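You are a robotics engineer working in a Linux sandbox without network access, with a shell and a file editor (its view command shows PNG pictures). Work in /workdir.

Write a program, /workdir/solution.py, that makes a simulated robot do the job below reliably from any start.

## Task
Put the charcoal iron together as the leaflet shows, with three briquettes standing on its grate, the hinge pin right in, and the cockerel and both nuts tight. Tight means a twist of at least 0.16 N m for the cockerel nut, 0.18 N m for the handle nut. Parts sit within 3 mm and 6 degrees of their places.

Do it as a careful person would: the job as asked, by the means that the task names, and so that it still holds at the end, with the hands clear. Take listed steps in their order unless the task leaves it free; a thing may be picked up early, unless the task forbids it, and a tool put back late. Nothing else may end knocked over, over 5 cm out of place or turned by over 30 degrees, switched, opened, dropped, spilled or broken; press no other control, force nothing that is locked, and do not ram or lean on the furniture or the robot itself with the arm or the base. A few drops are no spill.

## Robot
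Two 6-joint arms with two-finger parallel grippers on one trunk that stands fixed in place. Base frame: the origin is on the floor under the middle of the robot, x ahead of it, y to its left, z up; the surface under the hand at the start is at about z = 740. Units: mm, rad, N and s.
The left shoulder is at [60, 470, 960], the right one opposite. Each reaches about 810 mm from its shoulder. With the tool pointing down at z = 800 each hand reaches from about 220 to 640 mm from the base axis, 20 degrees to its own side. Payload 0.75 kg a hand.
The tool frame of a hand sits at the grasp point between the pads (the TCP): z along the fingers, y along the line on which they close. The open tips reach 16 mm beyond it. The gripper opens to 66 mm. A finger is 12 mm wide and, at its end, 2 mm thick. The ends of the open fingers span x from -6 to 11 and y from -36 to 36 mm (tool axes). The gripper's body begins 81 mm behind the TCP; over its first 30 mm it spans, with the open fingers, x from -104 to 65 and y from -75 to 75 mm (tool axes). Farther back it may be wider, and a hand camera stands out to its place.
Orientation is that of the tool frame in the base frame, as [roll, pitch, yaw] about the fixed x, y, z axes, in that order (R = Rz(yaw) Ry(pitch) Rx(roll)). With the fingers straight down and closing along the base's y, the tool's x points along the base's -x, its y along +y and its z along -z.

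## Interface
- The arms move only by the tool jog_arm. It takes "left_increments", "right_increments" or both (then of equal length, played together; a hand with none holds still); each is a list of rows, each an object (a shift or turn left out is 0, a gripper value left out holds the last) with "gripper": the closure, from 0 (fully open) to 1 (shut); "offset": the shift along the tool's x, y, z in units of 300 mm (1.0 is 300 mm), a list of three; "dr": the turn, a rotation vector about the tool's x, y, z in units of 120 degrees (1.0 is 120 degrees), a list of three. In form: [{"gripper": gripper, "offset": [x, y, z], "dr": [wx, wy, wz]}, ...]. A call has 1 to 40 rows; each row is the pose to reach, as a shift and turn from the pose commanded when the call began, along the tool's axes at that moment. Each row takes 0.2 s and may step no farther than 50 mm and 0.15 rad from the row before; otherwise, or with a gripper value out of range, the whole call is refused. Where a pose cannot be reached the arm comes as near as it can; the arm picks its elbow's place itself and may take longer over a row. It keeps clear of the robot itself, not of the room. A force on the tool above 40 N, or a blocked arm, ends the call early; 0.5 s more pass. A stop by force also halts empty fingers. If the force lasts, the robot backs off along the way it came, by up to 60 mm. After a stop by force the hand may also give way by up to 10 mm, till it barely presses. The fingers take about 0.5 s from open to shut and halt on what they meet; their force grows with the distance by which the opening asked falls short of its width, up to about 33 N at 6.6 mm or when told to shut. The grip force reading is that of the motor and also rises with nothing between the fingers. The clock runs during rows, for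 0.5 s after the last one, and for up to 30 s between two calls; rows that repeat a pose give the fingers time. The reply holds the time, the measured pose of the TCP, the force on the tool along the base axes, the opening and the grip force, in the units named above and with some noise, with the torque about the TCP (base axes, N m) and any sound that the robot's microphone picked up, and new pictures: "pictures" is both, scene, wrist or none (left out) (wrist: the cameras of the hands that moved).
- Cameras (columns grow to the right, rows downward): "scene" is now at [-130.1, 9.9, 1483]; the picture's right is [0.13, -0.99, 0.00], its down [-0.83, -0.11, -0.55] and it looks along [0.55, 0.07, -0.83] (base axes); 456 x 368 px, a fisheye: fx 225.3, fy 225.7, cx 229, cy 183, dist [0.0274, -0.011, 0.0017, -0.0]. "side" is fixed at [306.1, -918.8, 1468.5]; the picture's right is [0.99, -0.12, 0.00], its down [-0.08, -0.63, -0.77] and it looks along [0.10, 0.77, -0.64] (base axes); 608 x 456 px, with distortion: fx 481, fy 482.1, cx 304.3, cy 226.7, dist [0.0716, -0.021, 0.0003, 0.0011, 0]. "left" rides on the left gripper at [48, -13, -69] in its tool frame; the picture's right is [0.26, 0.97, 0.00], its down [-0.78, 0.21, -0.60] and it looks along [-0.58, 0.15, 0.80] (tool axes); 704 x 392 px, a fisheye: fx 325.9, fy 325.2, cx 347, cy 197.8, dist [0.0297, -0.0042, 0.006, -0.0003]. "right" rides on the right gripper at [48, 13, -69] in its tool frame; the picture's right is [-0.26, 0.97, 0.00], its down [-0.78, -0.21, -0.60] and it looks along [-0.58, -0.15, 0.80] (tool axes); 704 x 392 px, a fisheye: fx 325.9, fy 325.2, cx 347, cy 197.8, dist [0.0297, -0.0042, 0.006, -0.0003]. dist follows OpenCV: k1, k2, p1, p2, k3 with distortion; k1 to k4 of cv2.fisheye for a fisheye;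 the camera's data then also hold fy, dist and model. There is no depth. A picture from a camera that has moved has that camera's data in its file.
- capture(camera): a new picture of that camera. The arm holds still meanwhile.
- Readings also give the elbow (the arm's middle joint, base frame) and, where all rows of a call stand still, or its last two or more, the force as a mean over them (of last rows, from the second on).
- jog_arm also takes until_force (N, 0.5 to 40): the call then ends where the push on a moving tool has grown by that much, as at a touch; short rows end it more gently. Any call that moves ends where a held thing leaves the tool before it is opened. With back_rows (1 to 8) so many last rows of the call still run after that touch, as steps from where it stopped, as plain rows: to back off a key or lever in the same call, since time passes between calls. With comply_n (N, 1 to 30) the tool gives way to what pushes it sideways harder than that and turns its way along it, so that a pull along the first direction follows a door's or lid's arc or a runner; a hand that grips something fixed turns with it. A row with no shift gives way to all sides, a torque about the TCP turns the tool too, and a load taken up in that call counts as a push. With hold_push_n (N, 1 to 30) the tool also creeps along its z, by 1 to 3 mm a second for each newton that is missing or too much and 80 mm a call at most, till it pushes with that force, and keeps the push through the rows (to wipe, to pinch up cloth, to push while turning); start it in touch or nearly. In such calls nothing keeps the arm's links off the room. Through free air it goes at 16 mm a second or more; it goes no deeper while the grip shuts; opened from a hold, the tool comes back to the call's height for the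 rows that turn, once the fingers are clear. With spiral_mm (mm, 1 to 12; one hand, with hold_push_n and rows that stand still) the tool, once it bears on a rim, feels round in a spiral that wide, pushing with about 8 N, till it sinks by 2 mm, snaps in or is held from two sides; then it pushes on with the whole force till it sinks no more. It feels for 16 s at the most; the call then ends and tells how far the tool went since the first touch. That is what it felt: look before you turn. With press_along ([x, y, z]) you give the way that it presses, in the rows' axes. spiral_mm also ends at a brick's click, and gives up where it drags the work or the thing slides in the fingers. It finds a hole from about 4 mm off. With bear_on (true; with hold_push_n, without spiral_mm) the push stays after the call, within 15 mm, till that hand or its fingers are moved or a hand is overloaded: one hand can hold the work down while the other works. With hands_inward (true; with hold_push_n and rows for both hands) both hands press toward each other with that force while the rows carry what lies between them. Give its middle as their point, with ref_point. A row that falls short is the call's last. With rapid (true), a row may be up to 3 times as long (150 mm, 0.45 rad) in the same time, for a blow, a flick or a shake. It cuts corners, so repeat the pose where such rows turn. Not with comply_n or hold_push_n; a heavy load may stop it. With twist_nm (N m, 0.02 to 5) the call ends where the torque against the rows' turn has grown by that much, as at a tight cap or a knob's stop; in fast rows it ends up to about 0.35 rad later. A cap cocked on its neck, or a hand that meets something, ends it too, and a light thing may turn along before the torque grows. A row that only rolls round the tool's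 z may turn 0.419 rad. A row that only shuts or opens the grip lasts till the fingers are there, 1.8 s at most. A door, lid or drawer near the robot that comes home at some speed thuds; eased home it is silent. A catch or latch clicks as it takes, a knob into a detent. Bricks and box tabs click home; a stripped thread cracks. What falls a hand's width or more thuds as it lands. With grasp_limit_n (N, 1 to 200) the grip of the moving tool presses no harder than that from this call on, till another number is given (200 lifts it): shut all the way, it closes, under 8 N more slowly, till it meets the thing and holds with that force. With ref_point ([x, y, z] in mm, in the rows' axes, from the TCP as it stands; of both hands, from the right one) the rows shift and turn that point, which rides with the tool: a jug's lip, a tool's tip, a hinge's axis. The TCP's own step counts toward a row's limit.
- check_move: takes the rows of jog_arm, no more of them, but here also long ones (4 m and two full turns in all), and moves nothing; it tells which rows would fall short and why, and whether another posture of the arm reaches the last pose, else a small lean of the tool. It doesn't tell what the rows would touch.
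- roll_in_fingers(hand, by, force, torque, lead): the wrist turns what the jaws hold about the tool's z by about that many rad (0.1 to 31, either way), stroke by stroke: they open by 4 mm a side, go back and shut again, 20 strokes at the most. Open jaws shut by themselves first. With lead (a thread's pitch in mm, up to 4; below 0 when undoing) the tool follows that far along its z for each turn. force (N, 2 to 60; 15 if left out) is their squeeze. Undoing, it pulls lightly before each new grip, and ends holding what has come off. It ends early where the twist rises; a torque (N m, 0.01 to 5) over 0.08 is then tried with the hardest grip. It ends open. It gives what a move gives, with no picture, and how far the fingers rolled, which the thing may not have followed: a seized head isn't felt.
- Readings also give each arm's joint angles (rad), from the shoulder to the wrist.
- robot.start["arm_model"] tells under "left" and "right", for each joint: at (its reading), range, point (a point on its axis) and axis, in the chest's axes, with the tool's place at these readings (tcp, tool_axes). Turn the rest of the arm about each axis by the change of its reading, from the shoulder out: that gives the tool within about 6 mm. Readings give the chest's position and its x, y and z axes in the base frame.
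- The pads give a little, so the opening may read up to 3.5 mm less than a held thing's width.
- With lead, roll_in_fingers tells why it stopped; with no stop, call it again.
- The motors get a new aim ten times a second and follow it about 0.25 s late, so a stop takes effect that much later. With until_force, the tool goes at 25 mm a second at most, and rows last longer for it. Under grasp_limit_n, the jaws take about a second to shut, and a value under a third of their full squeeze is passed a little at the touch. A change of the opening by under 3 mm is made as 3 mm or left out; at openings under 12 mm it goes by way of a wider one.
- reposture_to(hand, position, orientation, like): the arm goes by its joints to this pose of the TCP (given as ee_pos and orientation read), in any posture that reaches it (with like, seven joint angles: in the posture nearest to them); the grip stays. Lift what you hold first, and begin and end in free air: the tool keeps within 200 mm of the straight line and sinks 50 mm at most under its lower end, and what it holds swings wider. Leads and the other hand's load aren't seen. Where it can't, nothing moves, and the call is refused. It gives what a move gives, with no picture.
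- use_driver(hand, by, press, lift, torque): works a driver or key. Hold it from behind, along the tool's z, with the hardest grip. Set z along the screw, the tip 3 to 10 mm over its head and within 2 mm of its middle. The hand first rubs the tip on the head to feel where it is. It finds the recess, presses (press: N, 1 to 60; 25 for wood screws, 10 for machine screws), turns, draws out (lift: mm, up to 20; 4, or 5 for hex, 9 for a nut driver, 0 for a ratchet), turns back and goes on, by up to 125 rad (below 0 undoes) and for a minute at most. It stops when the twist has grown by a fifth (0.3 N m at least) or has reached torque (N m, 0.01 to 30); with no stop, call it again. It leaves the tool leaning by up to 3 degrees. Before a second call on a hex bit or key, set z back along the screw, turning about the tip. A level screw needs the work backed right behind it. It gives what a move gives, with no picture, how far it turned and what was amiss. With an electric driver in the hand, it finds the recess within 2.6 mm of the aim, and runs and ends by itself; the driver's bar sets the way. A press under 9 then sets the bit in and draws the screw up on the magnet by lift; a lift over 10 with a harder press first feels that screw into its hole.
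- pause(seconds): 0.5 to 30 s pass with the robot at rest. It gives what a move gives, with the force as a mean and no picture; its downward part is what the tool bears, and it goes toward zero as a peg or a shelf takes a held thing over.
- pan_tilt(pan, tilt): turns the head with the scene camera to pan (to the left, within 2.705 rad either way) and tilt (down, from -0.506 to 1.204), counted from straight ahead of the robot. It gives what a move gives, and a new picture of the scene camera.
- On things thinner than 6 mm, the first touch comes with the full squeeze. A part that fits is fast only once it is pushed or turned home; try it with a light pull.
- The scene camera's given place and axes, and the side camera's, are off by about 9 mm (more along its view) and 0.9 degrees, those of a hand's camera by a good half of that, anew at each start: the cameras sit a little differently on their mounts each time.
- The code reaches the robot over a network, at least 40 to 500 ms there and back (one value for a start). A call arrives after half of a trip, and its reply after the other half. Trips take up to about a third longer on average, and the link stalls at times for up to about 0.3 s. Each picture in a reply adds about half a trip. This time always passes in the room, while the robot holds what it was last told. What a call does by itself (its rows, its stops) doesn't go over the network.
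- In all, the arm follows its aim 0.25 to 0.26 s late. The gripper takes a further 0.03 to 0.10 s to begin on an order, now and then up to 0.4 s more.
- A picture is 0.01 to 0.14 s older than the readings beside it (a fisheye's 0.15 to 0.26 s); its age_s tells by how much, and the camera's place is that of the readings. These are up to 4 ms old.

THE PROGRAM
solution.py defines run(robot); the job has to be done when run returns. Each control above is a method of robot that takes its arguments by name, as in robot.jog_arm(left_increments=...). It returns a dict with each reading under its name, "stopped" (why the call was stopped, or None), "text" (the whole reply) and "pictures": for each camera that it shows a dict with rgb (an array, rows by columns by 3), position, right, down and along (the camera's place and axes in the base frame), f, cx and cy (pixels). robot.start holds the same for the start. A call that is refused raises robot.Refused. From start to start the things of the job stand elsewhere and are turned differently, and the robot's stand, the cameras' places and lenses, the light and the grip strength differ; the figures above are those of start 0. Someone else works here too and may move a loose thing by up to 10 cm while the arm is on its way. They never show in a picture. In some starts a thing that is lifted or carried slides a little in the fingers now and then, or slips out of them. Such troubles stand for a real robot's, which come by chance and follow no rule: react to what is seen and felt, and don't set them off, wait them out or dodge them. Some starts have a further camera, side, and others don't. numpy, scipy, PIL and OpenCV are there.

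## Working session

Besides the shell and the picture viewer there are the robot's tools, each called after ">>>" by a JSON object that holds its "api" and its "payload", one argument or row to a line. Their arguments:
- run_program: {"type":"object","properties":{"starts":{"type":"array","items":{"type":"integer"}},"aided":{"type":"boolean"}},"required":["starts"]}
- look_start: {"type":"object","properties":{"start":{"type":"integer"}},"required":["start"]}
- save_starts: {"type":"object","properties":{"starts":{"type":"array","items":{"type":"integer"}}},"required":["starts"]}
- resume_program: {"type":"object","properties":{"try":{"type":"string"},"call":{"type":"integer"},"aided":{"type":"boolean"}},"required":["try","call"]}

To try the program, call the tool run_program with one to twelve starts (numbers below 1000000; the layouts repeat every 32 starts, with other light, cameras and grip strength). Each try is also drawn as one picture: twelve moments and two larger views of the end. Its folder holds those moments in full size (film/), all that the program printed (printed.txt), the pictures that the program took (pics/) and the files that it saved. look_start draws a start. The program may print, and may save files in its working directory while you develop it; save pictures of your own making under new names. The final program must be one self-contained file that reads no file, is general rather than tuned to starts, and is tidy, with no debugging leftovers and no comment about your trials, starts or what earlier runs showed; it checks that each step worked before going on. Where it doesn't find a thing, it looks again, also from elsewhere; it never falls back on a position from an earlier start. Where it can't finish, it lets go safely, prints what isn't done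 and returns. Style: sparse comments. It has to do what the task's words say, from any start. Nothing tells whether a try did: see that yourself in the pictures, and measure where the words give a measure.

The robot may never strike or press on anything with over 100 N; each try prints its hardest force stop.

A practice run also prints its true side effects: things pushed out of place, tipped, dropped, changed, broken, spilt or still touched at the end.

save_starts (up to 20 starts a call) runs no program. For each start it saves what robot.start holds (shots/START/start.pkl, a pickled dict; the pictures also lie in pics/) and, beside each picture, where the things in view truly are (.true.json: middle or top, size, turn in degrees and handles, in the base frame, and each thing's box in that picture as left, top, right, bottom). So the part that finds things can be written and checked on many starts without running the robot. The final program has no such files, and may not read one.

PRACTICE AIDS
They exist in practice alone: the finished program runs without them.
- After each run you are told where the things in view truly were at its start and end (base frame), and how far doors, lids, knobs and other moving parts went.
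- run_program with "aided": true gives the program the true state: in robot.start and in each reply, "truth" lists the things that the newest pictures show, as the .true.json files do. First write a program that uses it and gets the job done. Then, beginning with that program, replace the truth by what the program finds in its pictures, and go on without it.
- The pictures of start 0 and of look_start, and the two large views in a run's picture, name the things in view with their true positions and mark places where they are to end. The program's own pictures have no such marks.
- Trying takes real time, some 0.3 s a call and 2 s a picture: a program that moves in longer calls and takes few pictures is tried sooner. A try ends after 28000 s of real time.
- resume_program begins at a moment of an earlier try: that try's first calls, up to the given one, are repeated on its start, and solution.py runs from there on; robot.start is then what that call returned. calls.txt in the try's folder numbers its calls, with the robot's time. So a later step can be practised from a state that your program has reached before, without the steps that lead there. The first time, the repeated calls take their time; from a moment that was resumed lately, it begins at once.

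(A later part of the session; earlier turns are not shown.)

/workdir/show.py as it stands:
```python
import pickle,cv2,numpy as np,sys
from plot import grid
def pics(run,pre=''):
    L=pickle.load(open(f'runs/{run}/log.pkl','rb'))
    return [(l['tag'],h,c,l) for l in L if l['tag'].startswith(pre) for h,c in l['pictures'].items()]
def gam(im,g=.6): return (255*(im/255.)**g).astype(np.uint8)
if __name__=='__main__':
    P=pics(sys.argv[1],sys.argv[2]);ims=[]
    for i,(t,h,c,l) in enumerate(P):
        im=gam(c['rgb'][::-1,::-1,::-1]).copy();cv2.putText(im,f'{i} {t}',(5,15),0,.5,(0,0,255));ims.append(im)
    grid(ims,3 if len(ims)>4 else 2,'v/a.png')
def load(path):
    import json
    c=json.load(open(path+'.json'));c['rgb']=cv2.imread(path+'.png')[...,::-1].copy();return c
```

```bash
cd /workdir && cat src/a_geom.py src/b_shape.py src/d_view.py
```

```text
import itertools
from types import SimpleNamespace

import cv2
import numpy as np
from scipy.interpolate import CubicSpline
from scipy.spatial import ConvexHull
from scipy.spatial.transform import Rotation

DEG = np.pi / 180
X, Y, Z = np.eye(3)
norm = np.linalg.norm


def unit(v):
    return v / (norm(v, axis=-1, keepdims=True) + 1e-12)


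def frame(p=(0, 0, 0), R=None):
    T = np.eye(4)
    T[:3, 3] = p
    if R is not None:
        T[:3, :3] = R
    return T


def shift(x=0.0, y=0.0, z=0.0):
    return frame((x, y, z))


def turn(axis, degrees):
    return twist(np.r_[0, 0, 0, np.asarray(axis) * degrees * DEG])


def twist(v):
    return frame(v[:3], Rotation.from_rotvec(v[3:]).as_matrix())


def untwist(T):
    return np.r_[T[:3, 3], Rotation.from_matrix(T[:3, :3]).as_rotvec()]


def inv(T):
    return frame(-T[:3, :3].T @ T[:3, 3], T[:3, :3].T)


def carry(T, P):
    return np.asarray(P) @ T[:3, :3].T + T[:3, 3]


def skew(v):
    return np.array([[0, -v[2], v[1]], [v[2], 0, -v[0]], [-v[1], v[0], 0]])


def adjoint(T):
    R = T[:3, :3]
    return np.block([[R, skew(T[:3, 3]) @ R], [np.zeros((3, 3)), R]])


def heading(v):
    return np.arctan2(v[1], v[0]) / DEG


def wrap(degrees):
    return (degrees + 180) % 360 - 180


def angle(a, b):
    return np.arccos(np.clip(unit(a) @ unit(b), -1, 1)) / DEG


def blend(A, B, t):
    return A @ twist(untwist(inv(A) @ B) * t)


def spread(mm, degrees):
    return np.diag(np.r_[np.broadcast_to(mm, 3), np.broadcast_to(degrees, 3) * DEG] ** 2)


class Piece:
    """A stack of outlines (counter-clockwise about the stacking direction) joined by facets."""

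    def __init__(self, rings, tone, solid=True, drawn=True):
        r = np.array(rings, float)
        nxt = np.roll(r, -1, 1)
        side = unit(np.cross(nxt[1:] - r[:-1], r[1:] - nxt[:-1]))
        cap = unit(np.cross(r - r[:, :1], nxt - r[:, :1]).sum(1))
        faces = np.concatenate([np.broadcast_to(-cap[0], side[:1].shape), side,
                                np.broadcast_to(cap[-1], side[:1].shape)])
        around = np.stack([r, nxt, faces[:-1], faces[1:]], 2).reshape(-1, 4, 3)
        along = np.stack([r[:-1], r[1:], np.roll(side, 1, 1), side], 2).reshape(-1, 4, 3)
        self.edges = np.concatenate([around, along])
        if callable(drawn):
            self.edges = self.edges[drawn(self.edges[:, :2].mean(1))]
        elif not drawn:
            self.edges = self.edges[:0]
        self.sharp = (self.edges[:, 2] * self.edges[:, 3]).sum(1) < 0.78
        self.points = r.reshape(-1, 3) if solid else None
        self.tone = tone

    def moved(self, T):
        self.edges = np.concatenate([carry(T, self.edges[:, :2]), self.edges[:, 2:] @ T[:3, :3].T], 1)
        if self.points is not None:
            self.points = carry(T, self.points)
        return self


def prism(outline, z0, z1, tone, **options):
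    return Piece([[(x, y, z) for x, y in outline] for z in (z0, z1)], tone, **options)


def box(xs, ys, zs, tone, **options):
    (a, b), (c, d) = sorted(xs), sorted(ys)
    return prism([(a, c), (b, c), (b, d), (a, d)], *zs, tone, **options)


def circle(radius, n=20, x=0.0, y=0.0):
    a = np.arange(n) * 2 * np.pi / n
    return np.c_[x + radius * np.cos(a), y + radius * np.sin(a)]


def lathe(profile, tone, n=20, x=0.0, y=0.0, **options):
    return Piece([np.c_[circle(r, n, x, y), np.full(n, z)] for r, z in profile], tone, **options)


def mark(outline, z, tone, closed=True):
    """A line on a face that looks along +z, such as a hole's rim."""
    piece = prism(outline, z - 1, z, tone, solid=False)
    n = len(outline)
    piece.edges = piece.edges[n:2 * n - (not closed)]
    piece.edges[:, 2] = Z
    piece.sharp = np.ones(len(piece.edges), bool)
    return piece


class Shape:
    def __init__(self, pieces):
        self.edges = np.concatenate([p.edges for p in pieces])
        self.sharp = np.concatenate([p.sharp for p in pieces])
        self.tone = np.concatenate([np.full(len(p.edges), p.tone) for p in pieces])
        hulls = [ConvexHull(p.points) for p in pieces if p.points is not None]
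        planes = [np.unique(h.equations.round(5), axis=0) for h in hulls]
        self.planes = np.concatenate(planes).astype(np.float32)
        self.first = np.cumsum([0] + [len(p) for p in planes[:-1]])
        self.corners = np.concatenate([h.points[h.vertices] for h in hulls])
        self.centre = (self.corners.min(0) + self.corners.max(0)) / 2
        self.radius = norm(self.corners - self.centre, axis=1).max()

    def depth(self, P):
        """Roughly the distance of points from the shape, negative inside."""
        d = np.float32(P) @ self.planes[:, :3].T + self.planes[:, 3]
        return np.maximum.reduceat(d, self.first, axis=1).min(1)

    def hides(self, eye, P, grow=-0.25, reach=1.0):
        """Whether the shape lies between the eye and each point."""
        ray = P - eye
        t = np.clip(ray @ (self.centre - eye) / (ray * ray).sum(1), 0, reach)
        near = norm(eye + ray * t[:, None] - self.centre, axis=1) < self.radius + max(grow, 0)
        out = np.zeros(len(P), bool)
        if near.any():
            rate = np.float32(ray[near]) @ self.planes[:, :3].T
            rate[rate == 0] = 1e-9
            t = np.float32(grow - self.planes[:, :3] @ eye - self.planes[:, 3]) / rate
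            enter = np.maximum.reduceat(np.where(rate < 0, t, 0), self.first, axis=1)
            leave = np.minimum.reduceat(np.where(rate > 0, t, reach), self.first, axis=1)
            out[near] = (np.maximum(enter, 0) < np.minimum(leave, reach)).any(1)
        return out

    def seen_edges(self, eye, pitch):
        """Points on the edges that show from the eye, about pitch (rad) apart."""
        a, b, n1, n2 = self.edges.transpose(1, 0, 2)
        sight = eye - (a + b) / 2
        f1, f2 = (n1 * sight).sum(1) > 0, (n2 * sight).sum(1) > 0
        use = np.flatnonzero((f1 != f2) | (self.sharp & f1))
        seen = norm(np.cross(b - a, unit(sight)), axis=1) / norm(sight, axis=1)
        ends = np.cumsum(seen[use]) / pitch
        at = np.arange(0.5, ends[-1], 1.0) if len(use) else np.zeros(0)
        k = np.searchsorted(ends, at)
        e = use[k]
        t = 1 - (ends[k] - at) * pitch / seen[e]
        P = a[e] + (b - a)[e] * t[:, None]
        out = unit(np.cross((b - a)[e], P - eye))
        out *= np.where((out * (n1 + n2)[e]).sum(1) < 0, -1, 1)[:, None]
        keep = ~self.hides(eye, P)
        beyond = P + out * norm(P - eye, axis=1)[:, None] * 0.005
        rim = (f1 != f2)[e] & ~self.hides(eye, beyond, 0, 9)
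        return SimpleNamespace(P=P[keep], out=out[keep], rim=rim[keep], tone=self.tone[e][keep],
                               edge=e[keep], t=t[keep])


def soft(x):
    return 1 / (1 + np.exp(-np.clip(x, -30, 30)))


def pick(image, uv):
    flat = np.float32(uv).reshape(-1, 2)
    n = len(flat)
    flat = np.concatenate([flat, np.zeros((-n % 1024 + 1024, 2), np.float32)]).reshape(-1, 1024, 2)
    out = cv2.remap(image, flat, None, cv2.INTER_LINEAR, borderMode=cv2.BORDER_REPLICATE)
    return out.reshape(-1, *image.shape[2:])[:n].reshape(uv.shape[:-1] + image.shape[2:])


class View:
    """A fisheye picture with the maps that the search for edges needs."""

    def __init__(self, picture, tint=None):
        self.f = np.array([picture["f"], picture["fy"]])
        self.c = np.array([picture["cx"], picture["cy"]])
        self.k = np.array(picture["dist"])
        axes = np.array([picture["right"], picture["down"], picture["along"]]).T
        self.pose = frame(picture["position"], Rotation.from_matrix(axes).as_matrix())
        self.rgb = picture["rgb"]
        self.size = np.array(self.rgb.shape[1::-1])
        rows, columns = np.indices(self.rgb.shape[:2])
        self.pixels = np.dstack([columns, rows]).astype(float)
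        self.free = np.float32(norm((self.pixels - self.c) / self.f, axis=2) < 1.04)

        rgb = cv2.GaussianBlur(np.float32(self.rgb), (0, 0), 0.8) + 4
        light = rgb.mean(2)
        u, v = np.log(rgb[..., 0] / rgb[..., 1]), np.log(rgb[..., 1] / rgb[..., 2])
        if tint is None:
            table = (light > 110) & (u > -0.03) & (u < 0.2) & (v > 0.13) & (v < 0.36)
            tint = (np.median(u[table]), np.median(v[table])) if table.sum() > 500 else (0.1, 0.22)
        self.tint = tint
        u, v = u - tint[0], v - tint[1]
        table = (light > 90) & (abs(u) < 0.05) & (abs(v) < 0.07)
        light = light / (np.median(light[table]) if table.sum() > 500 else 180)
        grey = soft((0.17 - v) / 0.04) * soft((0.2 - u) / 0.04) * soft((u + 0.2) / 0.03)
        lit = soft((light - 0.16) / 0.03)
        self.light = light
        self.like = np.dstack([
            soft((0.52 - light) / 0.05) * grey,
            soft((-0.05 - v) / 0.018) * soft((light - 0.3) / 0.05) * soft((u + 0.2) / 0.03),
            soft((v - u - 0.2) / 0.05) * lit,
            soft((u - 0.38 - 0.3 * np.maximum(v - 0.3, 0)) / 0.05) * lit,
            soft((u - 0.11) / 0.025) * soft((0.2 - v + u) / 0.05) * soft((v - u + 0.16) / 0.04)
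            * soft((light - 0.33) / 0.05)]).astype(np.float32)
        tone = cv2.GaussianBlur(np.float32(self.rgb), (0, 0), 0.9)
        self.slope = [cv2.Sobel(tone, cv2.CV_32F, *d, ksize=1) / 2 for d in ((1, 0), (0, 1))]

    def project(self, P):
        r = np.hypot(P[..., 0], P[..., 1]) + 1e-9
        a = np.minimum(np.arctan2(r, P[..., 2]), 1.7)
        s, k = a * a, self.k
        bent = a * (1 + s * (k[0] + s * (k[1] + s * (k[2] + s * k[3]))))
        return self.c + self.f * P[..., :2] * (bent / r)[..., None]

    def rays(self, uv):
        m = (np.asarray(uv, float) - self.c) / self.f
        bent = norm(m, axis=-1) + 1e-9
        a, k = bent, self.k
        for _ in range(6):
            s = a * a
            a = bent / (1 + s * (k[0] + s * (k[1] + s * (k[2] + s * k[3]))))
        return np.concatenate([m * (np.sin(a) / bent)[..., None], np.cos(a)[..., None]], -1)

    def shows(self, uv, border=4):
        inside = ((uv > border) & (uv < self.size - 1 - border)).all(-1)
        return inside & (pick(self.free, uv) > 0.9)

    def edges_of(self, shape, T, others=(), pitch=4.0):
        """The visible edge points of a shape at T; T and the other things are in the camera's frame."""
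        e = shape.seen_edges(inv(T)[:3, 3], pitch / self.f[0])
        Q = carry(T, e.P)
        keep = self.shows(self.project(Q))
        for other, where in others:
            back = inv(where)
            keep[keep] = ~other.hides(back[:3, 3], carry(back, Q[keep]), 0.3, 0.985)
        return SimpleNamespace(**{k: v[keep] for k, v in vars(e).items()})

    def lay(self, e, T):
        """Pixels and outward normals of edge points, and how a shift of a point moves it along that normal."""
        Q = carry(T, e.P)
        uv = self.project(Q)
        J = np.stack([self.project(Q + 0.01 * a) - uv for a in (X, Y, Z)], -1) / 0.01 @ T[:3, :3]
        run = np.einsum("nij,nj->ni", J, np.cross(e.out, unit(Q) @ T[:3, :3]))
        n = unit(run[:, ::-1] * [1, -1])
        n *= np.sign(np.einsum("ni,nij,nj->n", n, J, e.out))[:, None]
        return uv, n, np.einsum("ni,nij->nj", n, J)

    def nearest_edges(self, e, uv, n, reach):
        """For each point, how far along its normal the likeliest edge lies, and how clear that edge is."""
        steps = np.arange(-np.ceil(reach) - 1, np.ceil(reach) + 1.1, 0.5)
        line = uv[:, None] + n[:, None] * steps[:, None]
        band = line[:, :, None] + (n[:, ::-1] * [1, -1])[:, None, None] * np.array([-1.5, 0, 1.5])[:, None]
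        gx, gy = (pick(s, band).mean(2) for s in self.slope)
        nx, ny = n[:, 0, None, None], n[:, 1, None, None]
        across = gx * nx + gy * ny
        g, askew = norm(across, axis=2), norm(gx * ny - gy * nx, axis=2)
        like = [np.take_along_axis(pick(self.like, line + n[:, None] * d), e.tone[:, None, None], 2)[..., 0]
                for d in (-2.5, 2.5)]
        inner = 0.08 + 0.92 * np.minimum(*like)
        outer = (0.1 + 0.9 * like[0]) * (1 - 0.6 * like[1])
        outer = np.where((e.tone == STEEL)[:, None], np.maximum(outer, 0.45), outer)
        clear = np.where(e.rim[:, None], outer, np.maximum(0.6 * inner, 0.25 * (e.tone == STEEL)[:, None]))
        clear = clear * g * g / (g * g + 8 + 50 * pick(self.light, line) + 3 * askew * askew) * (pick(self.free, line) > 0.9)
        clear[:, 1:-1] *= (g[:, 1:-1] >= g[:, :-2]) & (g[:, 1:-1] > g[:, 2:])
        best = 1 + np.argmax((clear * (g + 1) ** 0.3 * np.exp(-(steps / reach) ** 2))[:, 1:-1], axis=1)
        i = np.arange(len(uv))
        a, b, c = g[i, best - 1], g[i, best], g[i, best + 1]
        return steps[best] + 0.25 * np.clip((a - c) / (a - 2 * b + c - 1e-6), -1, 1), clear[i, best]

    def fit(self, shape, T, cov, others=(), prior=None, reaches=(7, 5, 3.5, 2.5, 2, 1.5), pitch=4.0):
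        """Slides a shape from T onto the picture's edges; cov is the doubt of the prior, in the shape's frame."""
        prior = T if prior is None else prior
        stiff = np.linalg.inv(cov)
        out = SimpleNamespace(T=T, info=np.zeros((6, 6)), score=0.0, count=0, doubt=0.0)
        for step, reach in enumerate(reaches):
            if step % 2 == 0:
                e = self.edges_of(shape, T, others, pitch)
                if len(e.P) < 6:
                    return out
            uv, n, G = self.lay(e, T)
            d, clear = self.nearest_edges(e, uv, n, reach)
            J = np.c_[G, np.cross(e.P, G)]
            off, x = untwist(inv(prior) @ T), np.zeros(6)
            for _ in range(4):
                r = d - J @ x
                w = clear / (1 + (r / (0.45 * reach)) ** 2) ** 2 / (0.5 + 0.35 * reach) ** 2
                info = J.T @ (J * w[:, None])
                x = np.linalg.solve(info + stiff, J.T @ (w * d) - stiff @ off)
            T = T @ twist(x)
        off = untwist(inv(prior) @ T)
        hit = np.minimum(clear * 1.6, 1) * np.exp(-0.5 * (r / 0.9) ** 2)
        share = np.where(e.rim, 1, 0.3)
        return SimpleNamespace(T=T, info=info, score=hit @ share / share.sum(), count=share.sum() * pitch,
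                               doubt=off @ stiff @ off, e=e, r=r, w=w, G=G, hit=hit)

    def scan(self, shape, T, reach, others=(), keep=3):
        """The best places of a shape's outline within reach (pixels) of T, as (score, pose)."""
        size = shape.radius * self.f[0] / norm(carry(T, shape.centre))
        e = self.edges_of(shape, T, others, np.clip(size / 14, 2.5, 9))
        if e.rim.sum() < 8:
            return []
        uv, n, _ = self.lay(e, T)
        gap = np.clip(size / 14, 2, 5)
        steps = np.arange(-(reach // gap), reach // gap + 1) * gap
        moves = np.stack(np.meshgrid(steps, steps), -1)
        score = np.zeros(moves.shape[:2])
        for tone in np.unique(e.tone[e.rim]):
            i = e.rim & (e.tone == tone)
            at = moves[:, :, None] + uv[i]
            like = np.ascontiguousarray(self.like[..., tone])
            within, beyond = (pick(like, at + n[i] * d * gap) for d in (-1, 1))
            score += np.where(self.shows(at, 0), within * (1 - 0.75 * beyond), 0.3).sum(2)
        score /= e.rim.sum()
        peaks = np.argwhere(score >= cv2.dilate(score, np.ones((5, 5))))
        peaks = sorted(peaks, key=lambda p: -score[tuple(p)])[:keep]
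        middle = uv.mean(0)
        found = []
        for p in peaks:
            a, b = self.rays(middle), self.rays(middle + moves[tuple(p)])
            found.append((score[tuple(p)], turn(unit(np.cross(a, b)), angle(a, b)) @ T))
        return found
```

```bash
cd /workdir && cat models.py dev.py ex0.py; cat par.json
```

```text
IRON,STEEL,BRASS,RED,WOOD=range(5)
import json,os
PAR={}
OUT=dict(x1=25,x2=60,x3=102,x4=135,x5=165,x6=195,w0=43.7,w1=50,w2=53.7,w3=53.5,w4=47.5,w5=36.3,w6=19,w7=1.5)
PAR['body']=dict(OUT,H=74,lx=21.5,ly0=35,ly1=42.5,lz0=61.5,lz1=92,hx=-13,hz=83,hr=4,deck=168,wall=4,sx=190,sz=95,sr=3,n0=22,np=20.5,nw=5.5,
   rx=6,ry0=16,ry1=25,rz0=4,rz1=12,rz2=42,ar=10,az=32)
PAR['lid']=dict(OUT,t=3.7,bx0=-21.4,bx1=0,by=33,bz=16,s0=30,s1=140,sr=3,sz=103,kx0=65,kx1=107,ky=8,kz=17,hx=190,hr=4.3,px=-13,pz=7.5,pr=3.7)
PAR['grate']=dict(x1=20,x2=54,x3=99,x4=128,w0=38,w1=44,w2=48,w3=47.5,w4=41.5,w5=29,z0=6,z1=9.5,t0=52,t1=102,tt=1.8,ty=13,ry0=21,ry1=24,rz=14,rx0=4,rx1=156,sy=18)
PAR['shutter']=dict(w=21,h=46,t=2,c=2.5,ky=9,k0=35,k1=45,kt=12)
PAR['sleeve']=dict(r=8,ri=3.5,h=38)
PAR['nut']=dict(r=12.7,r0=8,r1=11,z0=4,z1=13,ri=3,h=15)
PAR['pin']=dict(r=3,R=8,R0=6,h=16,L=104,tip=6,rt=1)
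PAR['shield']=dict(a=74,b=27,c=20,hx=55,hr=3.8)
PAR['handle']=dict(a=72,b=12,e=41,hx=55,hr=3.8,r0=9,r1=11.5)
PAR['briq']=dict(r=19,h=44,ri=4.5)
PAR['board']=dict(a=80,b=125,h=8,bx0=20,bx1=78,by0=7,by1=27,bz=24,px=-58,p0=-100,p1=-58,p2=-12,p3=32,p4=98,pr=2.5,pz=18,
   vx0=62,vx1=72,vy=-75,vw=8,vz=16)
def knots(p): return [0]+[p[f'x{i}'] for i in range(1,7)]+[220],[p[f'w{i}'] for i in range(8)]
def halfw(p,x): return np.interp(x,*knots(p))
def mirrored(x,w): return np.r_[np.c_[x,-np.array(w)],np.c_[x,w][::-1]]
SIDE=turn(X,90)
def body(p):
    H=p['H'];x,w=knots(p);top=lambda m:m[:,2]>H-1
    xd=[p['deck']]+x[6:]
    P=[prism(mirrored(x,w),0,H-5,IRON,drawn=lambda m:m[:,2]<H-12),
       prism(mirrored(xd,halfw(p,xd)),H-5,H,IRON,drawn=top),
       box((0,p['wall']),(-p['w0'],p['w0']),(H-5,H),IRON,drawn=top),
       lathe([(p['sr'],H),(p['sr'],p['sz'])],STEEL,12,p['sx']),
       box((-p['rx'],0),(-p['ry0'],p['ry0']),(p['rz0'],p['rz1']),IRON),
       mark(circle(p['ar'],16,p['az']),0,IRON).moved(turn(Y,-90))]
    n=p['n0']+p['np']*np.arange(7)
    for s in(-1,1):
        P.append(box((-p['lx'],0),(s*p['ly0'],s*p['ly1']),(p['lz0'],p['lz1']),IRON))
        P.append(box((-p['rx'],0),(s*p['ry0'],s*p['ry1']),(p['rz0'],p['rz2']),IRON))
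        for y in(-p['ly0'],p['ly1']): P.append(mark(circle(p['hr'],12,p['hx'],s*p['hz']),y,IRON).moved(turn(X,90*s)))
        for a,b in zip(np.r_[p['wall'],n+p['nw']],np.r_[n-p['nw'],p['deck']]):
            u,v=halfw(p,[a,b]);t=p['wall']
            P.append(prism([(a,s*(u-t)),(b,s*(v-t)),(b,s*v),(a,s*u)][::s],H-5,H,IRON,drawn=top))
    return Shape(P)
def lid(p):
    t=p['t']
    return Shape([prism(mirrored(*knots(p)),0,t,IRON),box((p['bx0'],p['bx1']),(-p['by'],p['by']),(0,p['bz']),IRON),
      box((p['kx0'],p['kx1']),(-p['ky'],p['ky']),(t,p['kz']),IRON),mark(circle(p['hr'],12,p['hx']),t,IRON)]+
      [lathe([(p['sr'],t),(p['sr'],p['sz'])],STEEL,12,p[k]) for k in('s0','s1')]+
      [mark(circle(p['pr'],12,p['px'],s*p['pz']),p['by'],IRON).moved(turn(X,90*s)) for s in(-1,1)])
def grate(p):
    x=[0]+[p[f'x{i}'] for i in range(1,5)]+[160];w=[p[f'w{i}'] for i in range(6)]
    return Shape([prism(mirrored(x,w),p['z0'],p['z1'],IRON)]+
      [box((p[k]-p['tt'],p[k]+p['tt']),(-p['ty'],p['ty']),(p['z1'],56),IRON) for k in('t0','t1')]+
      [box((p['rx0'],p['rx1']),(s*p['ry0'],s*p['ry1']),(p['z1'],p['rz']),IRON) for s in(-1,1)])
def shutter(p):
    w,h,c=p['w'],p['h'],p['c']
    return Shape([prism([(0,-w+c),(c,-w),(h,-w),(h,w),(c,w),(0,w-c)],0,p['t'],BRASS),box((p['k0'],p['k1']),(-p['ky'],p['ky']),(p['t'],p['kt']),BRASS)])
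def sleeve(p):
    return Shape([lathe([(p['r'],0),(p['r'],p['h'])],STEEL),mark(circle(p['ri']),p['h'],STEEL),mark(circle(p['ri']),0,STEEL).moved(turn(X,180))])
def nut(p):
    return Shape([lathe([(p['r0'],0),(p['r0'],p['z0'])],BRASS),lathe([(p['r'],p['z0']),(p['r'],p['z1']),(p['r1'],p['h'])],BRASS),mark(circle(p['ri']),p['h'],BRASS)])
def pin(p):
    return Shape([lathe([(p['R0'],0),(p['R'],2),(p['R'],p['h'])],BRASS),lathe([(p['r'],p['h']),(p['r'],p['L']-p['tip']),(p['rt'],p['L'])],STEEL,12)])
def shield(p):
    a,b,c=p['a'],p['b'],p['c'];t=np.linspace(0,np.pi/2,6)
    q=np.c_[a-c+c*np.cos(t),b-c+c*np.sin(t)];h=np.r_[q,q[::-1]*[-1,1]]
    return Shape([prism(np.r_[h,-h],0,2,BRASS)]+[mark(circle(p['hr'],12,s*p['hx']),2,BRASS) for s in(-1,1)])
def handle(p):
    a,b,e=p['a'],p['b'],p['e'];r0,r1=p['r0'],p['r1']
    return Shape([box((s*e,s*a),(-b,b),(0,2*b),RED) for s in(-1,1)]+[mark(circle(p['hr'],12,s*p['hx']),2*b,RED) for s in(-1,1)]+
      [lathe([(r0+(r1-r0)*(1-u*u),u*e) for u in np.linspace(-1,1,7)],RED).moved(shift(z=b)@turn(Y,90))])
def briq(p):
    return Shape([lathe([(p['r'],0),(p['r'],p['h'])],IRON,6).moved(turn(Z,30)),mark(circle(p['ri'],12),p['h'],IRON)])
def board(p):
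    return Shape([box((-p['a'],p['a']),(-p['b'],p['b']),(0,p['h']),WOOD),box((p['bx0'],p['bx1']),(p['by0'],p['by1']),(p['h'],p['bz']),WOOD),
      box((p['vx0'],p['vx1']),(p['vy']-p['vw'],p['vy']+p['vw']),(p['h'],p['vz']),WOOD)]+[lathe([(p['pr'],p['h']),(p['pr'],p['pz'])],WOOD,8,p['px'],p[f'p{i}']) for i in range(5)])
if os.path.exists('/workdir/par.json'):
    for k,v in json.load(open('/workdir/par.json')).items():
        if k in PAR: PAR[k].update({a:b for a,b in v.items() if a in PAR[k]})
import pickle,json,glob,time
from show import pics,load,gam
from plot import plot,grid
for f in ['src/a_geom.py','src/b_shape.py','models.py','src/d_view.py']: exec(open('/workdir/'+f).read())
np.set_printoptions(linewidth=200,suppress=True,precision=2)
TR=pickle.load(open('truth0.pkl','rb'))
def fmask(cs):
    m=np.max([c['rgb'].mean(2) for c in cs],0)<105
    m=cv2.morphologyEx(np.uint8(m),cv2.MORPH_OPEN,np.ones((3,3)))
    return cv2.dilate(m,np.ones((9,9)))>0
def draw(v,items,z=2,crop=True,text='',g=.6,pad=15):
    im=cv2.resize(gam(v.rgb,g)[...,::-1],None,fx=z,fy=z,interpolation=cv2.INTER_CUBIC);al=[]
    for sh,T in items:
        e=v.edges_of(sh,T,pitch=3);uv=v.project(carry(T,e.P));al.append(uv)
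        for (a,b),r in zip((uv+.5)*z-.5,e.rim): cv2.circle(im,(int(a*16),int(b*16)),12,(0,0,255) if r else (0,255,0),-1,16,4)
    al=np.concatenate(al)
    if crop and len(al):
        a=np.maximum(al.min(0)-pad,0)*z;b=(al.max(0)+pad)*z;im=im[int(a[1]):int(b[1]),int(a[0]):int(b[0])]
    im=im[::-1,::-1].copy();cv2.putText(im,text,(3,12),0,.45,(255,0,0));return im
def pack(ims,path='v/a.png',W=1900):
    rows=[[]];w=0
    for i in ims:
        if w+i.shape[1]>W and rows[-1]: rows.append([]);w=0
        rows[-1].append(i);w+=i.shape[1]
    R=[np.hstack([cv2.copyMakeBorder(i,0,max(j.shape[0] for j in r)-i.shape[0],0,0,0) for i in r]) for r in rows]
    W=max(r.shape[1] for r in R)
    cv2.imwrite(path,np.vstack([cv2.copyMakeBorder(r,0,0,0,W-r.shape[1],0) for r in R]))
def tpose(s,name,off):
    t=[t for t in TR[s] if t['name']==name][0]
    return frame(t['centre'][:2]+[740])@turn(Z,t['yaw'])@shift(off)
def locate(v,sh,Tw,reach=45,yaws=(0,),mm=12,deg=5):
    c=[]
    C=shift(*sh.centre)
    for y in yaws: c+=v.scan(sh,inv(v.pose)@Tw@C@turn(Z,y)@inv(C),reach)
    c.sort(key=lambda x:-x[0]);A=adjoint(C);cov=A@spread(mm,deg)@A.T
    f=[v.fit(sh,T,cov,reaches=(12,10,8,7,5,3.5,2.5,2,1.5,1.5)) for _,T in c[:3]]
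    return max(f,key=lambda f:f.score) if f else None
def dataset():
    D={}
    for k,cs in {'3a':[c for t,h,c,l in pics('006_start3') if h=='left' and t.startswith(('ch','ir'))],
      '8':[c for t,h,c,l in pics('006_start8') if h=='left' and t.startswith(('ch','ir'))],
      '3b':[c for t,h,c,l in pics('007_start3') if h=='left' and t.startswith('fi')],
      '3r':[c for t,h,c,l in pics('007_start3') if h=='right' and not t.startswith(('st','gr'))],
      '7r':[load(f[:-4]) for f in sorted(glob.glob('runs/008_start7/pics/0[0-7]*_right.png'))[1:]]}.items():
        m=fmask(cs);D[k]=[View(c) for c in cs]
        tint=np.median([v.tint for v in D[k]],0);D[k]=[View(c,tint) for c in cs]
        for v in D[k]: v.free[m]=0
    return D
def shapefit(fn,key,obs,fixed=(),iters=6,sig=3.,reach=None,mm=8,deg=4,quiet=False,minscore=.3,noeval=False):
    # obs: list of [view,T]
    p=PAR[key];names=[k for k in p if k not in fixed];p0=dict(p)
    for it in range(iters):
        sh=fn(p);dE=np.array([(fn(dict(p,**{k:p[k]+.01})).edges[:,:2]-sh.edges[:,:2])/.01 for k in names])
        A=adjoint(shift(*sh.centre));cov=A@spread(mm,deg)@A.T
        H=np.eye(len(names))/sig**2;g=-H@np.array([p[k]-p0[k] for k in names]);sc=[]
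        rc=reach or max(1.8,6-it*1.2)
        for o in obs:
            f=o[0].fit(sh,o[1],cov,reaches=(rc*1.5,rc*1.2,rc,rc),pitch=3);sc.append(f.score)
            if not f.count or f.score<minscore*(it>1): continue
            o[1]=f.T;e=f.e
            Jp=np.einsum('knj,nj->nk',dE[:,e.edge,0]*(1-e.t)[:,None]+dE[:,e.edge,1]*e.t[:,None],f.G)
            J=np.c_[f.G,np.cross(e.P,f.G)];w=f.w[:,None]
            S=np.linalg.inv(J.T@(J*w)+np.linalg.inv(cov)*.1);B=Jp.T@(J*w)
            H+=Jp.T@(Jp*w)-B@S@B.T;g+=Jp.T@(f.w*f.r)-B@S@(J.T@(f.w*f.r))
        x=np.linalg.solve(H,g)
        for k,d in zip(names,x): p[k]=float(p[k]+d)
    sd=np.sqrt(np.diag(np.linalg.inv(H)))
    if not quiet:
        print(key,' '.join(f'{k}={p[k]:.2f}'+(f'({s:.1f})' if s>.3 else '') for k,s in zip(names,sd)));print('  scores',np.array(sc))
    allp=json.load(open('par.json')) if os.path.exists('par.json') else {}
    allp[key]=p;json.dump(allp,open('par.json','w'))
def rectify(obs,O,U,V,ur,vr,s=4,agg='median',g=.55,gridstep=10,sh=None):
    u,w=np.meshgrid(np.arange(ur[0],ur[1],1/s),np.arange(vr[1],vr[0],-1/s))
    P=np.array(O)+u[...,None]*U+w[...,None]*V;S=[]
    for v,T in obs:
        uv=v.project(carry(T,P));im=pick(np.float32(v.rgb),uv);im[~v.shows(uv,1)]=np.nan;S.append(im)
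    import warnings;warnings.simplefilter('ignore')
    im=np.nan_to_num(np.nanmedian(S,0));lo,hi=np.percentile(im[im>0]**g,[1,99]) if agg!='dark' else (15**g,95**g)
    im=np.uint8(np.clip((im**g-lo)/(hi-lo),0,1)*255)[...,::-1].copy()
    for a in np.arange(np.ceil(ur[0]/gridstep)*gridstep,ur[1],gridstep):
        x=int((a-ur[0])*s);cv2.putText(im,'%d'%a,(x-8,im.shape[0]-3),0,.35,(0,0,255))
        for b in np.arange(np.ceil(vr[0]/gridstep)*gridstep,vr[1],gridstep):
            y=int((vr[1]-b)*s);cv2.circle(im,(x,y),1,(0,0,255),-1);cv2.putText(im,'%d'%b,(1,y+4),0,.35,(0,0,255))
    return im
def loadob(D):
    return {k:[[D[x[1]][x[2]],x[0],x[1],x[2]] for x in o] for k,o in pickle.load(open('ob.pkl','rb')).items()}
def saveob(OB): pickle.dump({k:[x[1:] for x in o] for k,o in OB.items()},open('ob.pkl','wb'))
def init(D,OB,key,fn,lst,yaws=(0,),thr=.33,reach=45):
    sh=fn(PAR[key]);o=[]
    for k,idx,Tw in lst:
        for i in idx:
            f=locate(D[k][i],sh,Tw,yaws=yaws,reach=reach)
            if f and f.score>thr:o.append([D[k][i],f.T,k,i])
    OB[key]=o;print(key,' '.join(f'{x[2]}:{x[3]}' for x in o))
import pickle, time
CAM={'right':(np.array([47.8,12.7,-69.]),np.array([[-.256,.967,0],[-.775,-.205,-.598],[-.578,-.153,.802]])),
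     'left':(np.array([47.8,-12.7,-69.]),np.array([[.256,.967,0],[-.775,.205,-.598],[-.578,.153,.802]]))}
class B:
    def __init__(s,robot):
        s.r=robot;s.st=dict(robot.start);s.log=[];s.cmd={h:s.pose(h) for h in('left','right')};s.quiet=False
        s.log.append(dict(robot.start,tag='start',cmd=dict(s.cmd)))
    def pose(s,h): return np.array(s.st[h+'_ee_pos']),Rot.from_euler('xyz',s.st[h+'_orientation']).as_matrix()
    def take(s,r,tag=''):
        s.st.update(r); s.log.append(dict(s.st,tag=tag,cmd=dict(s.cmd)))
        for x in r['text'].split('\n'):
            if not x.startswith(('left_','right_','chest','head','time','taken','left joints','right joints')): print('   !!',x)
        return r
    def rows(s,h,poses,g=None,tag='',**kw):
        p0,R0=s.cmd[h]
        rows=[dict(offset=list(R0.T@(p-p0)/300),dr=list(lg(R0.T@R)/np.radians(120))) for p,R in poses]
        if g is not None:
            for r in rows:r['gripper']=g
        s.cmd[h]=p,R=poses[-1]
        r=s.take(s.r.jog_arm(**{h+'_increments':rows},**kw),tag)
        if 'out of reach' in r['text'] or r['stopped']: s.sync(h)
        q,Q=s.pose(h)
        if not s.quiet: print(tag,h,'t',r['time'],'at',q,'err',(q-p).round(1),np.degrees(lg(Q@R.T)).round(1),'F',r[h+'_wrist_force'],'gap',r[h+'_finger_gap'],r['stopped'])
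        return r
    def go(s,h,p,R=None,g=None,step=40,tag='',hold=0,**kw):
        p0,R0=s.cmd[h]; R=R0 if R is None else R; p=np.array(p,float)
        w=lg(R0.T@R)
        n=int(max(1,np.ceil(np.linalg.norm(p-p0)/step),np.ceil(np.linalg.norm(w)/.14)))
        return s.rows(h,[(p0+(p-p0)*k/n,R0@rv(w*k/n)) for k in range(1,n+1)]+[(p,R)]*hold,g,tag,**kw)
    def goq(s,h,q,g=None,tag='',hold=2,**kw):
        q0=ik(h,*s.cmd[h]);n=1
        while True:
            P=[fk(h,q0+(q-q0)*k/n) for k in range(n+1)]
            if all(np.linalg.norm(a[0]-b[0])<45 and np.linalg.norm(lg(a[1].T@b[1]))<.14 for a,b in zip(P,P[1:])):break
            n+=1
        P=P[1:]+[P[-1]]*hold
        for i in range(0,len(P),18): r=s.rows(h,P[i:i+18],g,tag,**kw)
        return r
    def sync(s,h):
        s.take(s.r.pause(seconds=1));p,R=s.pose(h)
        q=ik(h,p,R);q=np.clip(q,LO+.03,HI-.03) if q is not None else np.array(s.st[h+'_joint angles'])[[0,1,3,4,5,6]]
        p,R=fk(h,q)
        r=s.take(s.r.reposture_to(hand=h,position=list(p),orientation=list(Rot.from_matrix(R).as_euler('xyz')),like=s.st[h+'_joint angles']),'sync')
        s.cmd[h]=p,R;print('sync',r['time'],(s.pose(h)[0]-p).round(1))
    def cap(s,c,tag=''):
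        return s.take(s.r.capture(camera=c),tag)
    def view(s,h,t,az,el,dist,zmin=0,tag='',ahead=12):
        # camera at azimuth az / elevation el from the target
        t=np.array(t,float);d=np.array([np.cos(np.radians(el))*np.cos(np.radians(az)),np.cos(np.radians(el))*np.sin(np.radians(az)),np.sin(np.radians(el))])
        c=t+d*dist;cp,cR=CAM[h];u=cR[2]*np.cos(np.radians(ahead))-cR[1]*np.sin(np.radians(ahead))
        R0=Rot.align_vectors([-d],[u])[0].as_matrix();best=None
        for a in np.radians(np.arange(0,360,10)):
            R=rv(d*a)@R0;p=c-R@cp;q=ik(h,p,R)
            pts=p+np.array([[0,36,16],[0,-36,16],[-104,75,-81],[-104,-75,-81],[65,75,-81],[65,-75,-81]])@R.T
            if margin(q)<.08 or pts[:2,2].min()<zmin or pts[2:,2].min()<zmin+30 or q[4]<.2: continue
            sc=R[2,2]+.05*abs(q[5])+.1*abs(q[3])
            if best is None or sc<best[0]:best=sc,q,p,R
        if best is None: return
        q0=ik(h,*s.cmd[h]);p,R=s.cmd[h]
        low=min(fk(h,q0+(best[1]-q0)*k/10)[0][2] for k in range(11))
        if np.linalg.norm(best[2]-p)>60 or low<zmin:
            for pp,RR in((p,R),best[2:]):
                for back in (0,30,60,100):
                    q=ik(h,pp+[0,0,max(0,910-pp[2])]-RR[:,2]*[back,back,0],RR)
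                    if margin(q)>.02: s.goq(h,q,hold=0);break
        s.goq(h,best[1],tag=tag,hold=3);s.cap(h,tag)
    def save(s): pickle.dump(s.log,open('log.pkl','wb'))
def things(robot,n): return [np.array(t['centre']) for t in robot.start['truth'] if t['name']==n]
{"lid": {"x1": 24.80904603334257, "x2": 63.74378752116086, "x3": 104.17826736812357, "x4": 134.65238440858332, "x5": 164.69921652559952, "x6": 195.27479061473608, "w0": 43.80186651279256, "w1": 49.7511563880288, "w2": 53.71136170672966, "w3": 52.79445523361068, "w4": 47.73638469827714, "w5": 36.711070895218725, "w6": 19.290838005083504, "w7": 1.3075760461459824, "t": 2.5755060775332703, "bx0": -21.02085487512459, "bx1": 0.13709955231111978, "by": 32.839494530795776, "bz": 15.452234984099567, "s0": 30, "s1": 140, "sr": 2.7678633154165904, "sz": 102.22804631514336, "kx0": 65.78985356086721, "kx1": 107.67972172172064, "ky": 7.654983768727993, "kz": 16.465330830187536, "hx": 189.363578183851, "hr": 4.437279424209887, "px": -13.144367976638618, "pz": 7.840961446380685, "pr": 3.5104617556157556}, "body": {"x1": 24.80904603334257, "x2": 63.74378752116086, "x3": 104.17826736812357, "x4": 134.65238440858332, "x5": 164.69921652559952, "x6": 195.27479061473608, "w0": 43.80186651279256, "w1": 49.7511563880288, "w2": 53.71136170672966, "w3": 52.79445523361068, "w4": 47.73638469827714, "w5": 36.711070895218725, "w6": 19.290838005083504, "w7": 1.3075760461459824, "H": 70.22034349659809, "lx": 21.6597993771662, "ly0": 34.14617592740099, "ly1": 41.67569029681857, "lz0": 56.91399239418284, "lz1": 86.97848881619929, "hx": -12.974293858238358, "hz": 78.56178422191249, "hr": 3.6929634784716425, "deck": 166.67281337164957, "wall": 4.029678212762619, "sx": 188.81821944216583, "sz": 93.30471709327871, "sr": 2.7950188749363387, "n0":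 20.997975896267203, "np": 20.953077304942962, "nw": 6.037761926845448, "rx": 7.248315971292087, "ry0": 16.970764743113378, "ry1": 25.958233688808875, "rz0": 1.6898041107630135, "rz1": 8.625373623389914, "rz2": 38.38126022324681, "ar": 10.985692976365339, "az": 26.510837967897267}, "grate": {"x1": 19.066861476672084, "x2": 58.38335997055501, "x3": 99.01514364371447, "x4": 129.68362455464782, "w0": 38.984937032468636, "w1": 44.12450182142361, "w2": 48.190323858550734, "w3": 47.282313330328066, "w4": 42.05131116776306, "w5": 29.55377841761147, "z0": 5.909370261004481, "z1": 9.484753131862615, "t0": 53.36372185730946, "t1": 101.67865382783097, "tt": 1.7734951285717424, "ty": 12.610167123083052, "ry0": 22.126323743482633, "ry1": 23.837309632768374, "rz": 13.326565618599133, "rx0": 4.60542827599124, "rx1": 155.42636409979008, "sy": 18.0}}
```

View /workdir/start0/pics/000_scene.png

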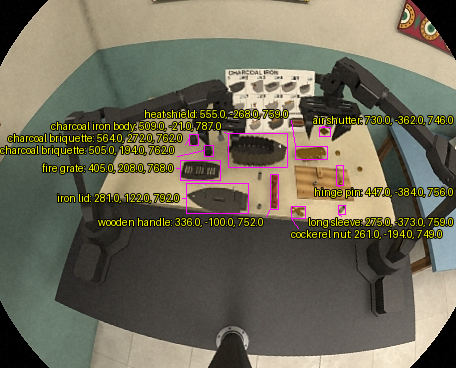

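View /workdir/start0/pics/000_side.png

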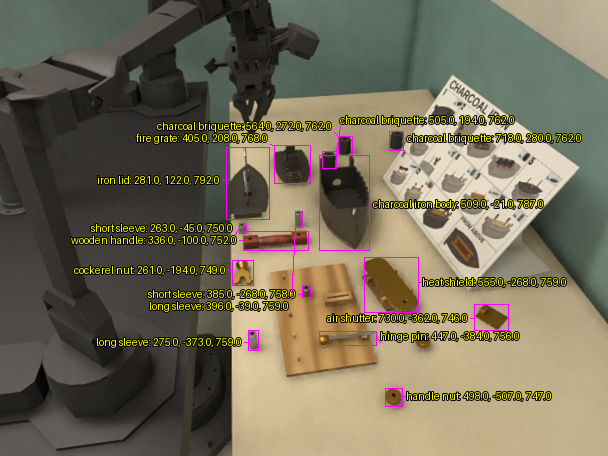

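```bash
cd /workdir && cat show.py plot.py cam.py && ls v | head -80 && python3 -c "
import pickle
T=pickle.load(open('truth0.pkl','rb'))
for t in T[3]: print(t)
s=pickle.load(open('shots/3/start.pkl','rb'))
print(s.keys()); print(s['arm_model']); print({k:(v if k!='rgb' else v.shape) for k,v in s['pictures']['left'].items()})
"
```

```text
import pickle,cv2,numpy as np,sys
from plot import grid
def pics(run,pre=''):
    L=pickle.load(open(f'runs/{run}/log.pkl','rb'))
    return [(l['tag'],h,c,l) for l in L if l['tag'].startswith(pre) for h,c in l['pictures'].items()]
def gam(im,g=.6): return (255*(im/255.)**g).astype(np.uint8)
if __name__=='__main__':
    P=pics(sys.argv[1],sys.argv[2]);ims=[]
    for i,(t,h,c,l) in enumerate(P):
        im=gam(c['rgb'][::-1,::-1,::-1]).copy();cv2.putText(im,f'{i} {t}',(5,15),0,.5,(0,0,255));ims.append(im)
    grid(ims,3 if len(ims)>4 else 2,'v/a.png')
def load(path):
    import json
    c=json.load(open(path+'.json'));c['rgb']=cv2.imread(path+'.png')[...,::-1].copy();return c
import numpy as np,cv2
COL=[(200,0,0),(0,0,220),(0,150,0),(0,150,200),(200,0,200),(120,120,0),(0,0,0)]
def plot(series,title='',w=420,h=300,dots=True):
    im=np.full((h,w,3),255,np.uint8)
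    X=np.concatenate([np.asarray(s[0],float) for s in series]);Y=np.concatenate([np.asarray(s[1],float) for s in series])
    x0,x1,y0,y1=X.min(),X.max()+1e-9,Y.min(),Y.max()+1e-9
    f=lambda x,y:(int(45+(x-x0)/(x1-x0)*(w-55)),int(h-20-(y-y0)/(y1-y0)*(h-40)))
    for t in np.linspace(0,1,5):
        x=x0+t*(x1-x0);y=y0+t*(y1-y0)
        cv2.line(im,f(x,y0),f(x,y1),(225,)*3);cv2.line(im,f(x0,y),f(x1,y),(225,)*3)
        cv2.putText(im,'%.3g'%x,(f(x,y0)[0]-15,h-5),0,.38,(0,0,0));cv2.putText(im,'%.3g'%y,(2,f(x0,y)[1]),0,.38,(0,0,0))
    for i,s in enumerate(series):
        P=[f(a,b) for a,b in zip(s[0],s[1])]
        if len(s)<3:
            for a,b in zip(P,P[1:]): cv2.line(im,a,b,COL[i%7],1,16)
        if dots:
            for a in P: cv2.circle(im,a,2,COL[i%7],-1)
    cv2.putText(im,title,(50,13),0,.45,(0,0,0));return im
def grid(ims,n,path=None):
    H=max(i.shape[0] for i in ims);W=max(i.shape[1] for i in ims)
    ims=[cv2.copyMakeBorder(i,0,H-i.shape[0],0,W-i.shape[1],0) for i in ims]
    while len(ims)%n: ims.append(np.zeros_like(ims[0]))
    g=np.vstack([np.hstack(ims[i:i+n]) for i in range(0,len(ims),n)])
    if path: cv2.imwrite(path,g)
    return g
import numpy as np,cv2
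def proj(c,P):
    P=np.asarray(P,float)
    R=np.array([c['right'],c['down'],c['along']],float)
    q=(P-np.asarray(c['position']))@R.T
    k=c['dist']
    if c['model']=='fisheye':
        r=np.hypot(q[...,0],q[...,1])+1e-9
        t=np.arctan2(r,q[...,2]);t2=t*t
        d=t*(1+t2*(k[0]+t2*(k[1]+t2*(k[2]+t2*k[3]))))/r
        return np.stack([c['cx']+c['f']*q[...,0]*d,c['cy']+c['fy']*q[...,1]*d],-1)
    x=q[...,0]/q[...,2];y=q[...,1]/q[...,2];r2=x*x+y*y
    g=1+r2*(k[0]+r2*(k[1]+r2*k[4]))
    return np.stack([c['cx']+c['f']*(x*g+2*k[2]*x*y+k[3]*(r2+2*x*x)),c['cy']+c['fy']*(y*g+k[2]*(r2+2*y*y)+2*k[3]*x*y)],-1)
def top(c,x0,x1,y0,y1,z,s):
    X,Y=np.meshgrid(np.arange(x1,x0,-s),np.arange(y1,y0,-s),indexing='ij')
    uv=proj(c,np.stack([X,Y,np.full(X.shape,z)],-1)).astype(np.float32)
    return cv2.remap(c['rgb'],uv[...,0],uv[...,1],cv2.INTER_CUBIC)
a.png
a0.png
a1.png
b.png
{'name': 'charcoal iron body', 'centre': [507.0, 108.0, 787.0], 'size': [242.0, 108.0, 95.0], 'yaw': -100.0, 'tilt': 0, 'foot_top_z': [740.0, 835.0], 'box': [243, 176, 340, 223]}
{'name': 'air shutter', 'centre': [397.0, -450.0, 746.0], 'size': [12.0, 42.0, 46.0], 'yaw': 53.0, 'tilt': 90, 'foot_top_z': [740.0, 752.0], 'box': [497, 204, 520, 225]}
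{'name': 'fire grate', 'centre': [485.0, 343.0, 768.0], 'size': [160.0, 97.0, 56.0], 'yaw': -81.0, 'tilt': 0, 'foot_top_z': [740.0, 796.0], 'box': [173, 205, 239, 248]}
{'name': 'charcoal briquette', 'centre': [554.0, 530.0, 762.0], 'size': [33.0, 38.0, 44.0], 'yaw': -149.0, 'tilt': 0, 'foot_top_z': [740.0, 784.0], 'box': [123, 200, 140, 218]}
{'name': 'charcoal briquette', 'centre': [600.0, 455.0, 762.0], 'size': [33.0, 38.0, 44.0], 'yaw': 72.0, 'tilt': 0, 'foot_top_z': [740.0, 784.0], 'box': [150, 179, 167, 198]}
{'name': 'charcoal briquette', 'centre': [586.0, 313.0, 762.0], 'size': [33.0, 38.0, 44.0], 'yaw': 23.0, 'tilt': 0, 'foot_top_z': [740.0, 784.0], 'box': [205, 177, 220, 195]}
{'name': 'iron lid', 'centre': [319.0, 356.0, 792.0], 'size': [241.0, 108.0, 103.0], 'yaw': -96.0, 'tilt': 0, 'foot_top_z': [740.0, 843.0], 'box': [159, 268, 255, 309]}
{'name': 'hinge pin', 'centre': [435.0, -299.0, 756.0], 'size': [16.0, 16.0, 104.0], 'yaw': -86.0, 'tilt': 90, 'foot_top_z': [748.0, 764.0], 'box': [444, 189, 451, 209]}
{'name': 'heat shield', 'centre': [558.0, -241.0, 759.0], 'size': [148.0, 54.0, 2.0], 'yaw': -107.0, 'tilt': 0, 'foot_top_z': [758.0, 760.0], 'box': [395, 155, 447, 179]}
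{'name': 'wooden handle', 'centre': [318.0, 101.0, 752.0], 'size': [144.0, 24.0, 24.0], 'yaw': 129.0, 'tilt': 0, 'foot_top_z': [740.0, 764.0], 'box': [284, 249, 328, 297]}
{'name': 'short sleeve', 'centre': [630.0, -66.0, 750.0], 'size': [16.0, 16.0, 20.0], 'yaw': 56.0, 'tilt': 0, 'foot_top_z': [740.0, 760.0], 'box': [347, 149, 353, 157]}
{'name': 'long sleeve', 'centre': [323.0, -58.0, 759.0], 'size': [16.0, 16.0, 38.0], 'yaw': -31.0, 'tilt': 0, 'foot_top_z': [740.0, 778.0], 'box': [363, 257, 371, 266]}
{'name': 'short sleeve', 'centre': [515.0, -438.0, 750.0], 'size': [16.0, 16.0, 20.0], 'yaw': -128.0, 'tilt': 0, 'foot_top_z': [740.0, 760.0], 'box': [489, 168, 497, 177]}
{'name': 'long sleeve', 'centre': [384.0, -7.0, 759.0], 'size': [16.0, 16.0, 38.0], 'yaw': 173.0, 'tilt': 0, 'foot_top_z': [740.0, 778.0], 'box': [340, 237, 347, 246]}
{'name': 'cockerel nut', 'centre': [304.0, -244.0, 752.0], 'size': [41.0, 25.0, 54.0], 'yaw': 138.0, 'tilt': 90, 'foot_top_z': [740.0, 765.0], 'box': [427, 248, 451, 269]}
{'name': 'handle nut', 'centre': [537.0, -357.0, 747.0], 'size': [26.0, 25.0, 15.0], 'yaw': 173.0, 'tilt': 0, 'foot_top_z': [740.0, 755.0], 'box': [457, 164, 467, 174]}
dict_keys(['stopped', 'text', 'time', 'left_ee_pos', 'left_orientation', 'left_wrist_force', 'left_ft_torque', 'left_finger_gap', 'left_gripper_force', 'left_joint angles', 'left_elbow', 'right_ee_pos', 'right_orientation', 'right_wrist_force', 'right_ft_torque', 'right_finger_gap', 'right_gripper_force', 'right_joint angles', 'right_elbow', 'chest position', 'chest axes', 'head pan, tilt', 'pictures', 'arm_model'])
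{'left': {'at': [0.87598, 0.11362, 0.0, 1.42611, 0.00244, 1.61687, 0.87284], 'range': [[-3.05433, 3.05433], [-1.81514, 1.22173], [0.0, 0.0], [0.03491, 3.10669], [-3.05433, 3.05433], [-1.8326, 2.19911], [-3.05433, 3.05433]], 'point': [[60.0, 470.0, -48.0], [60.0, 470.0, 0.0], [60.0, 470.0, 0.0], [119.7, 398.4, 291.3], [247.7, 244.9, 297.5], [311.7, 168.1, 300.7], [310.5, 169.2, 195.9]], 'axis': [[0.0, 0.0, -1.0], [0.7681, 0.6403, 0.0], [0.0, 0.0, 0.0], [0.7681, 0.6403, 0.0], [-0.64, 0.7678, -0.0311], [0.7682, 0.6402, -0.0024], [0.0115, -0.01, 0.9999]], 'slides': [False, False, False, False, False, False, False], 'tcp': [309.4, 170.1, 100.9], 'tool_axes': [[-0.9999, 0.0023, 0.0107], [0.0024, 0.9999, 0.01], [-0.0107, 0.01, -0.9999]]}, 'right': {'at': [0.94649, 0.48887, 0.0, 0.93707, 0.0007, 1.73329, 0.94195], 'range': [[-3.05433, 3.05433], [-1.81514, 1.22173], [0.0, 0.0], [0.03491, 3.10669], [-3.05433, 3.05433], [-1.8326, 2.19911], [-3.05433, 3.05433]], 'point': [[60.0, -470.0, -48.1], [60.0, -470.0, 0.0], [60.0, -470.0, 0.0], [173.1, -313.1, 236.9], [288.8, -152.5, 265.8], [346.6, -72.2, 280.2], [345.5, -73.7, 175.5]], 'axis': [[0.0, 0.0, 1.0], [-0.8113, 0.5846, 0.0], [0.0, 0.0, 0.0], [-0.8113, 0.5846, 0.0], [0.5785, 0.8028, 0.1444], [-0.8114, 0.5845, 0.0008], [-0.0109, -0.0138, -0.9998]], 'slides': [False, False, False, False, False, False, False], 'tcp': [344.5, -75.0, 80.5], 'tool_axes': [[-0.9999, -0.0036, 0.0102], [-0.0038, 0.9999, -0.0138], [-0.0101, -0.0138, -0.9999]]}}
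{'position': array([ 261.9,  156.6, 1130.1]), 'right': array([-0.2542,  0.967 ,  0.0141]), 'down': array([0.7826, 0.1971, 0.5904]), 'along': array([ 0.5682,  0.1611, -0.807 ]), 'f': 325.9, 'cx': 347.0, 'cy': 197.8, 'fy': 325.2, 'dist': array([ 0.0297, -0.0042,  0.006 , -0.0003]), 'model': 'fisheye', 'age_s': 0.238, 'rgb': (392, 704, 3)}
```

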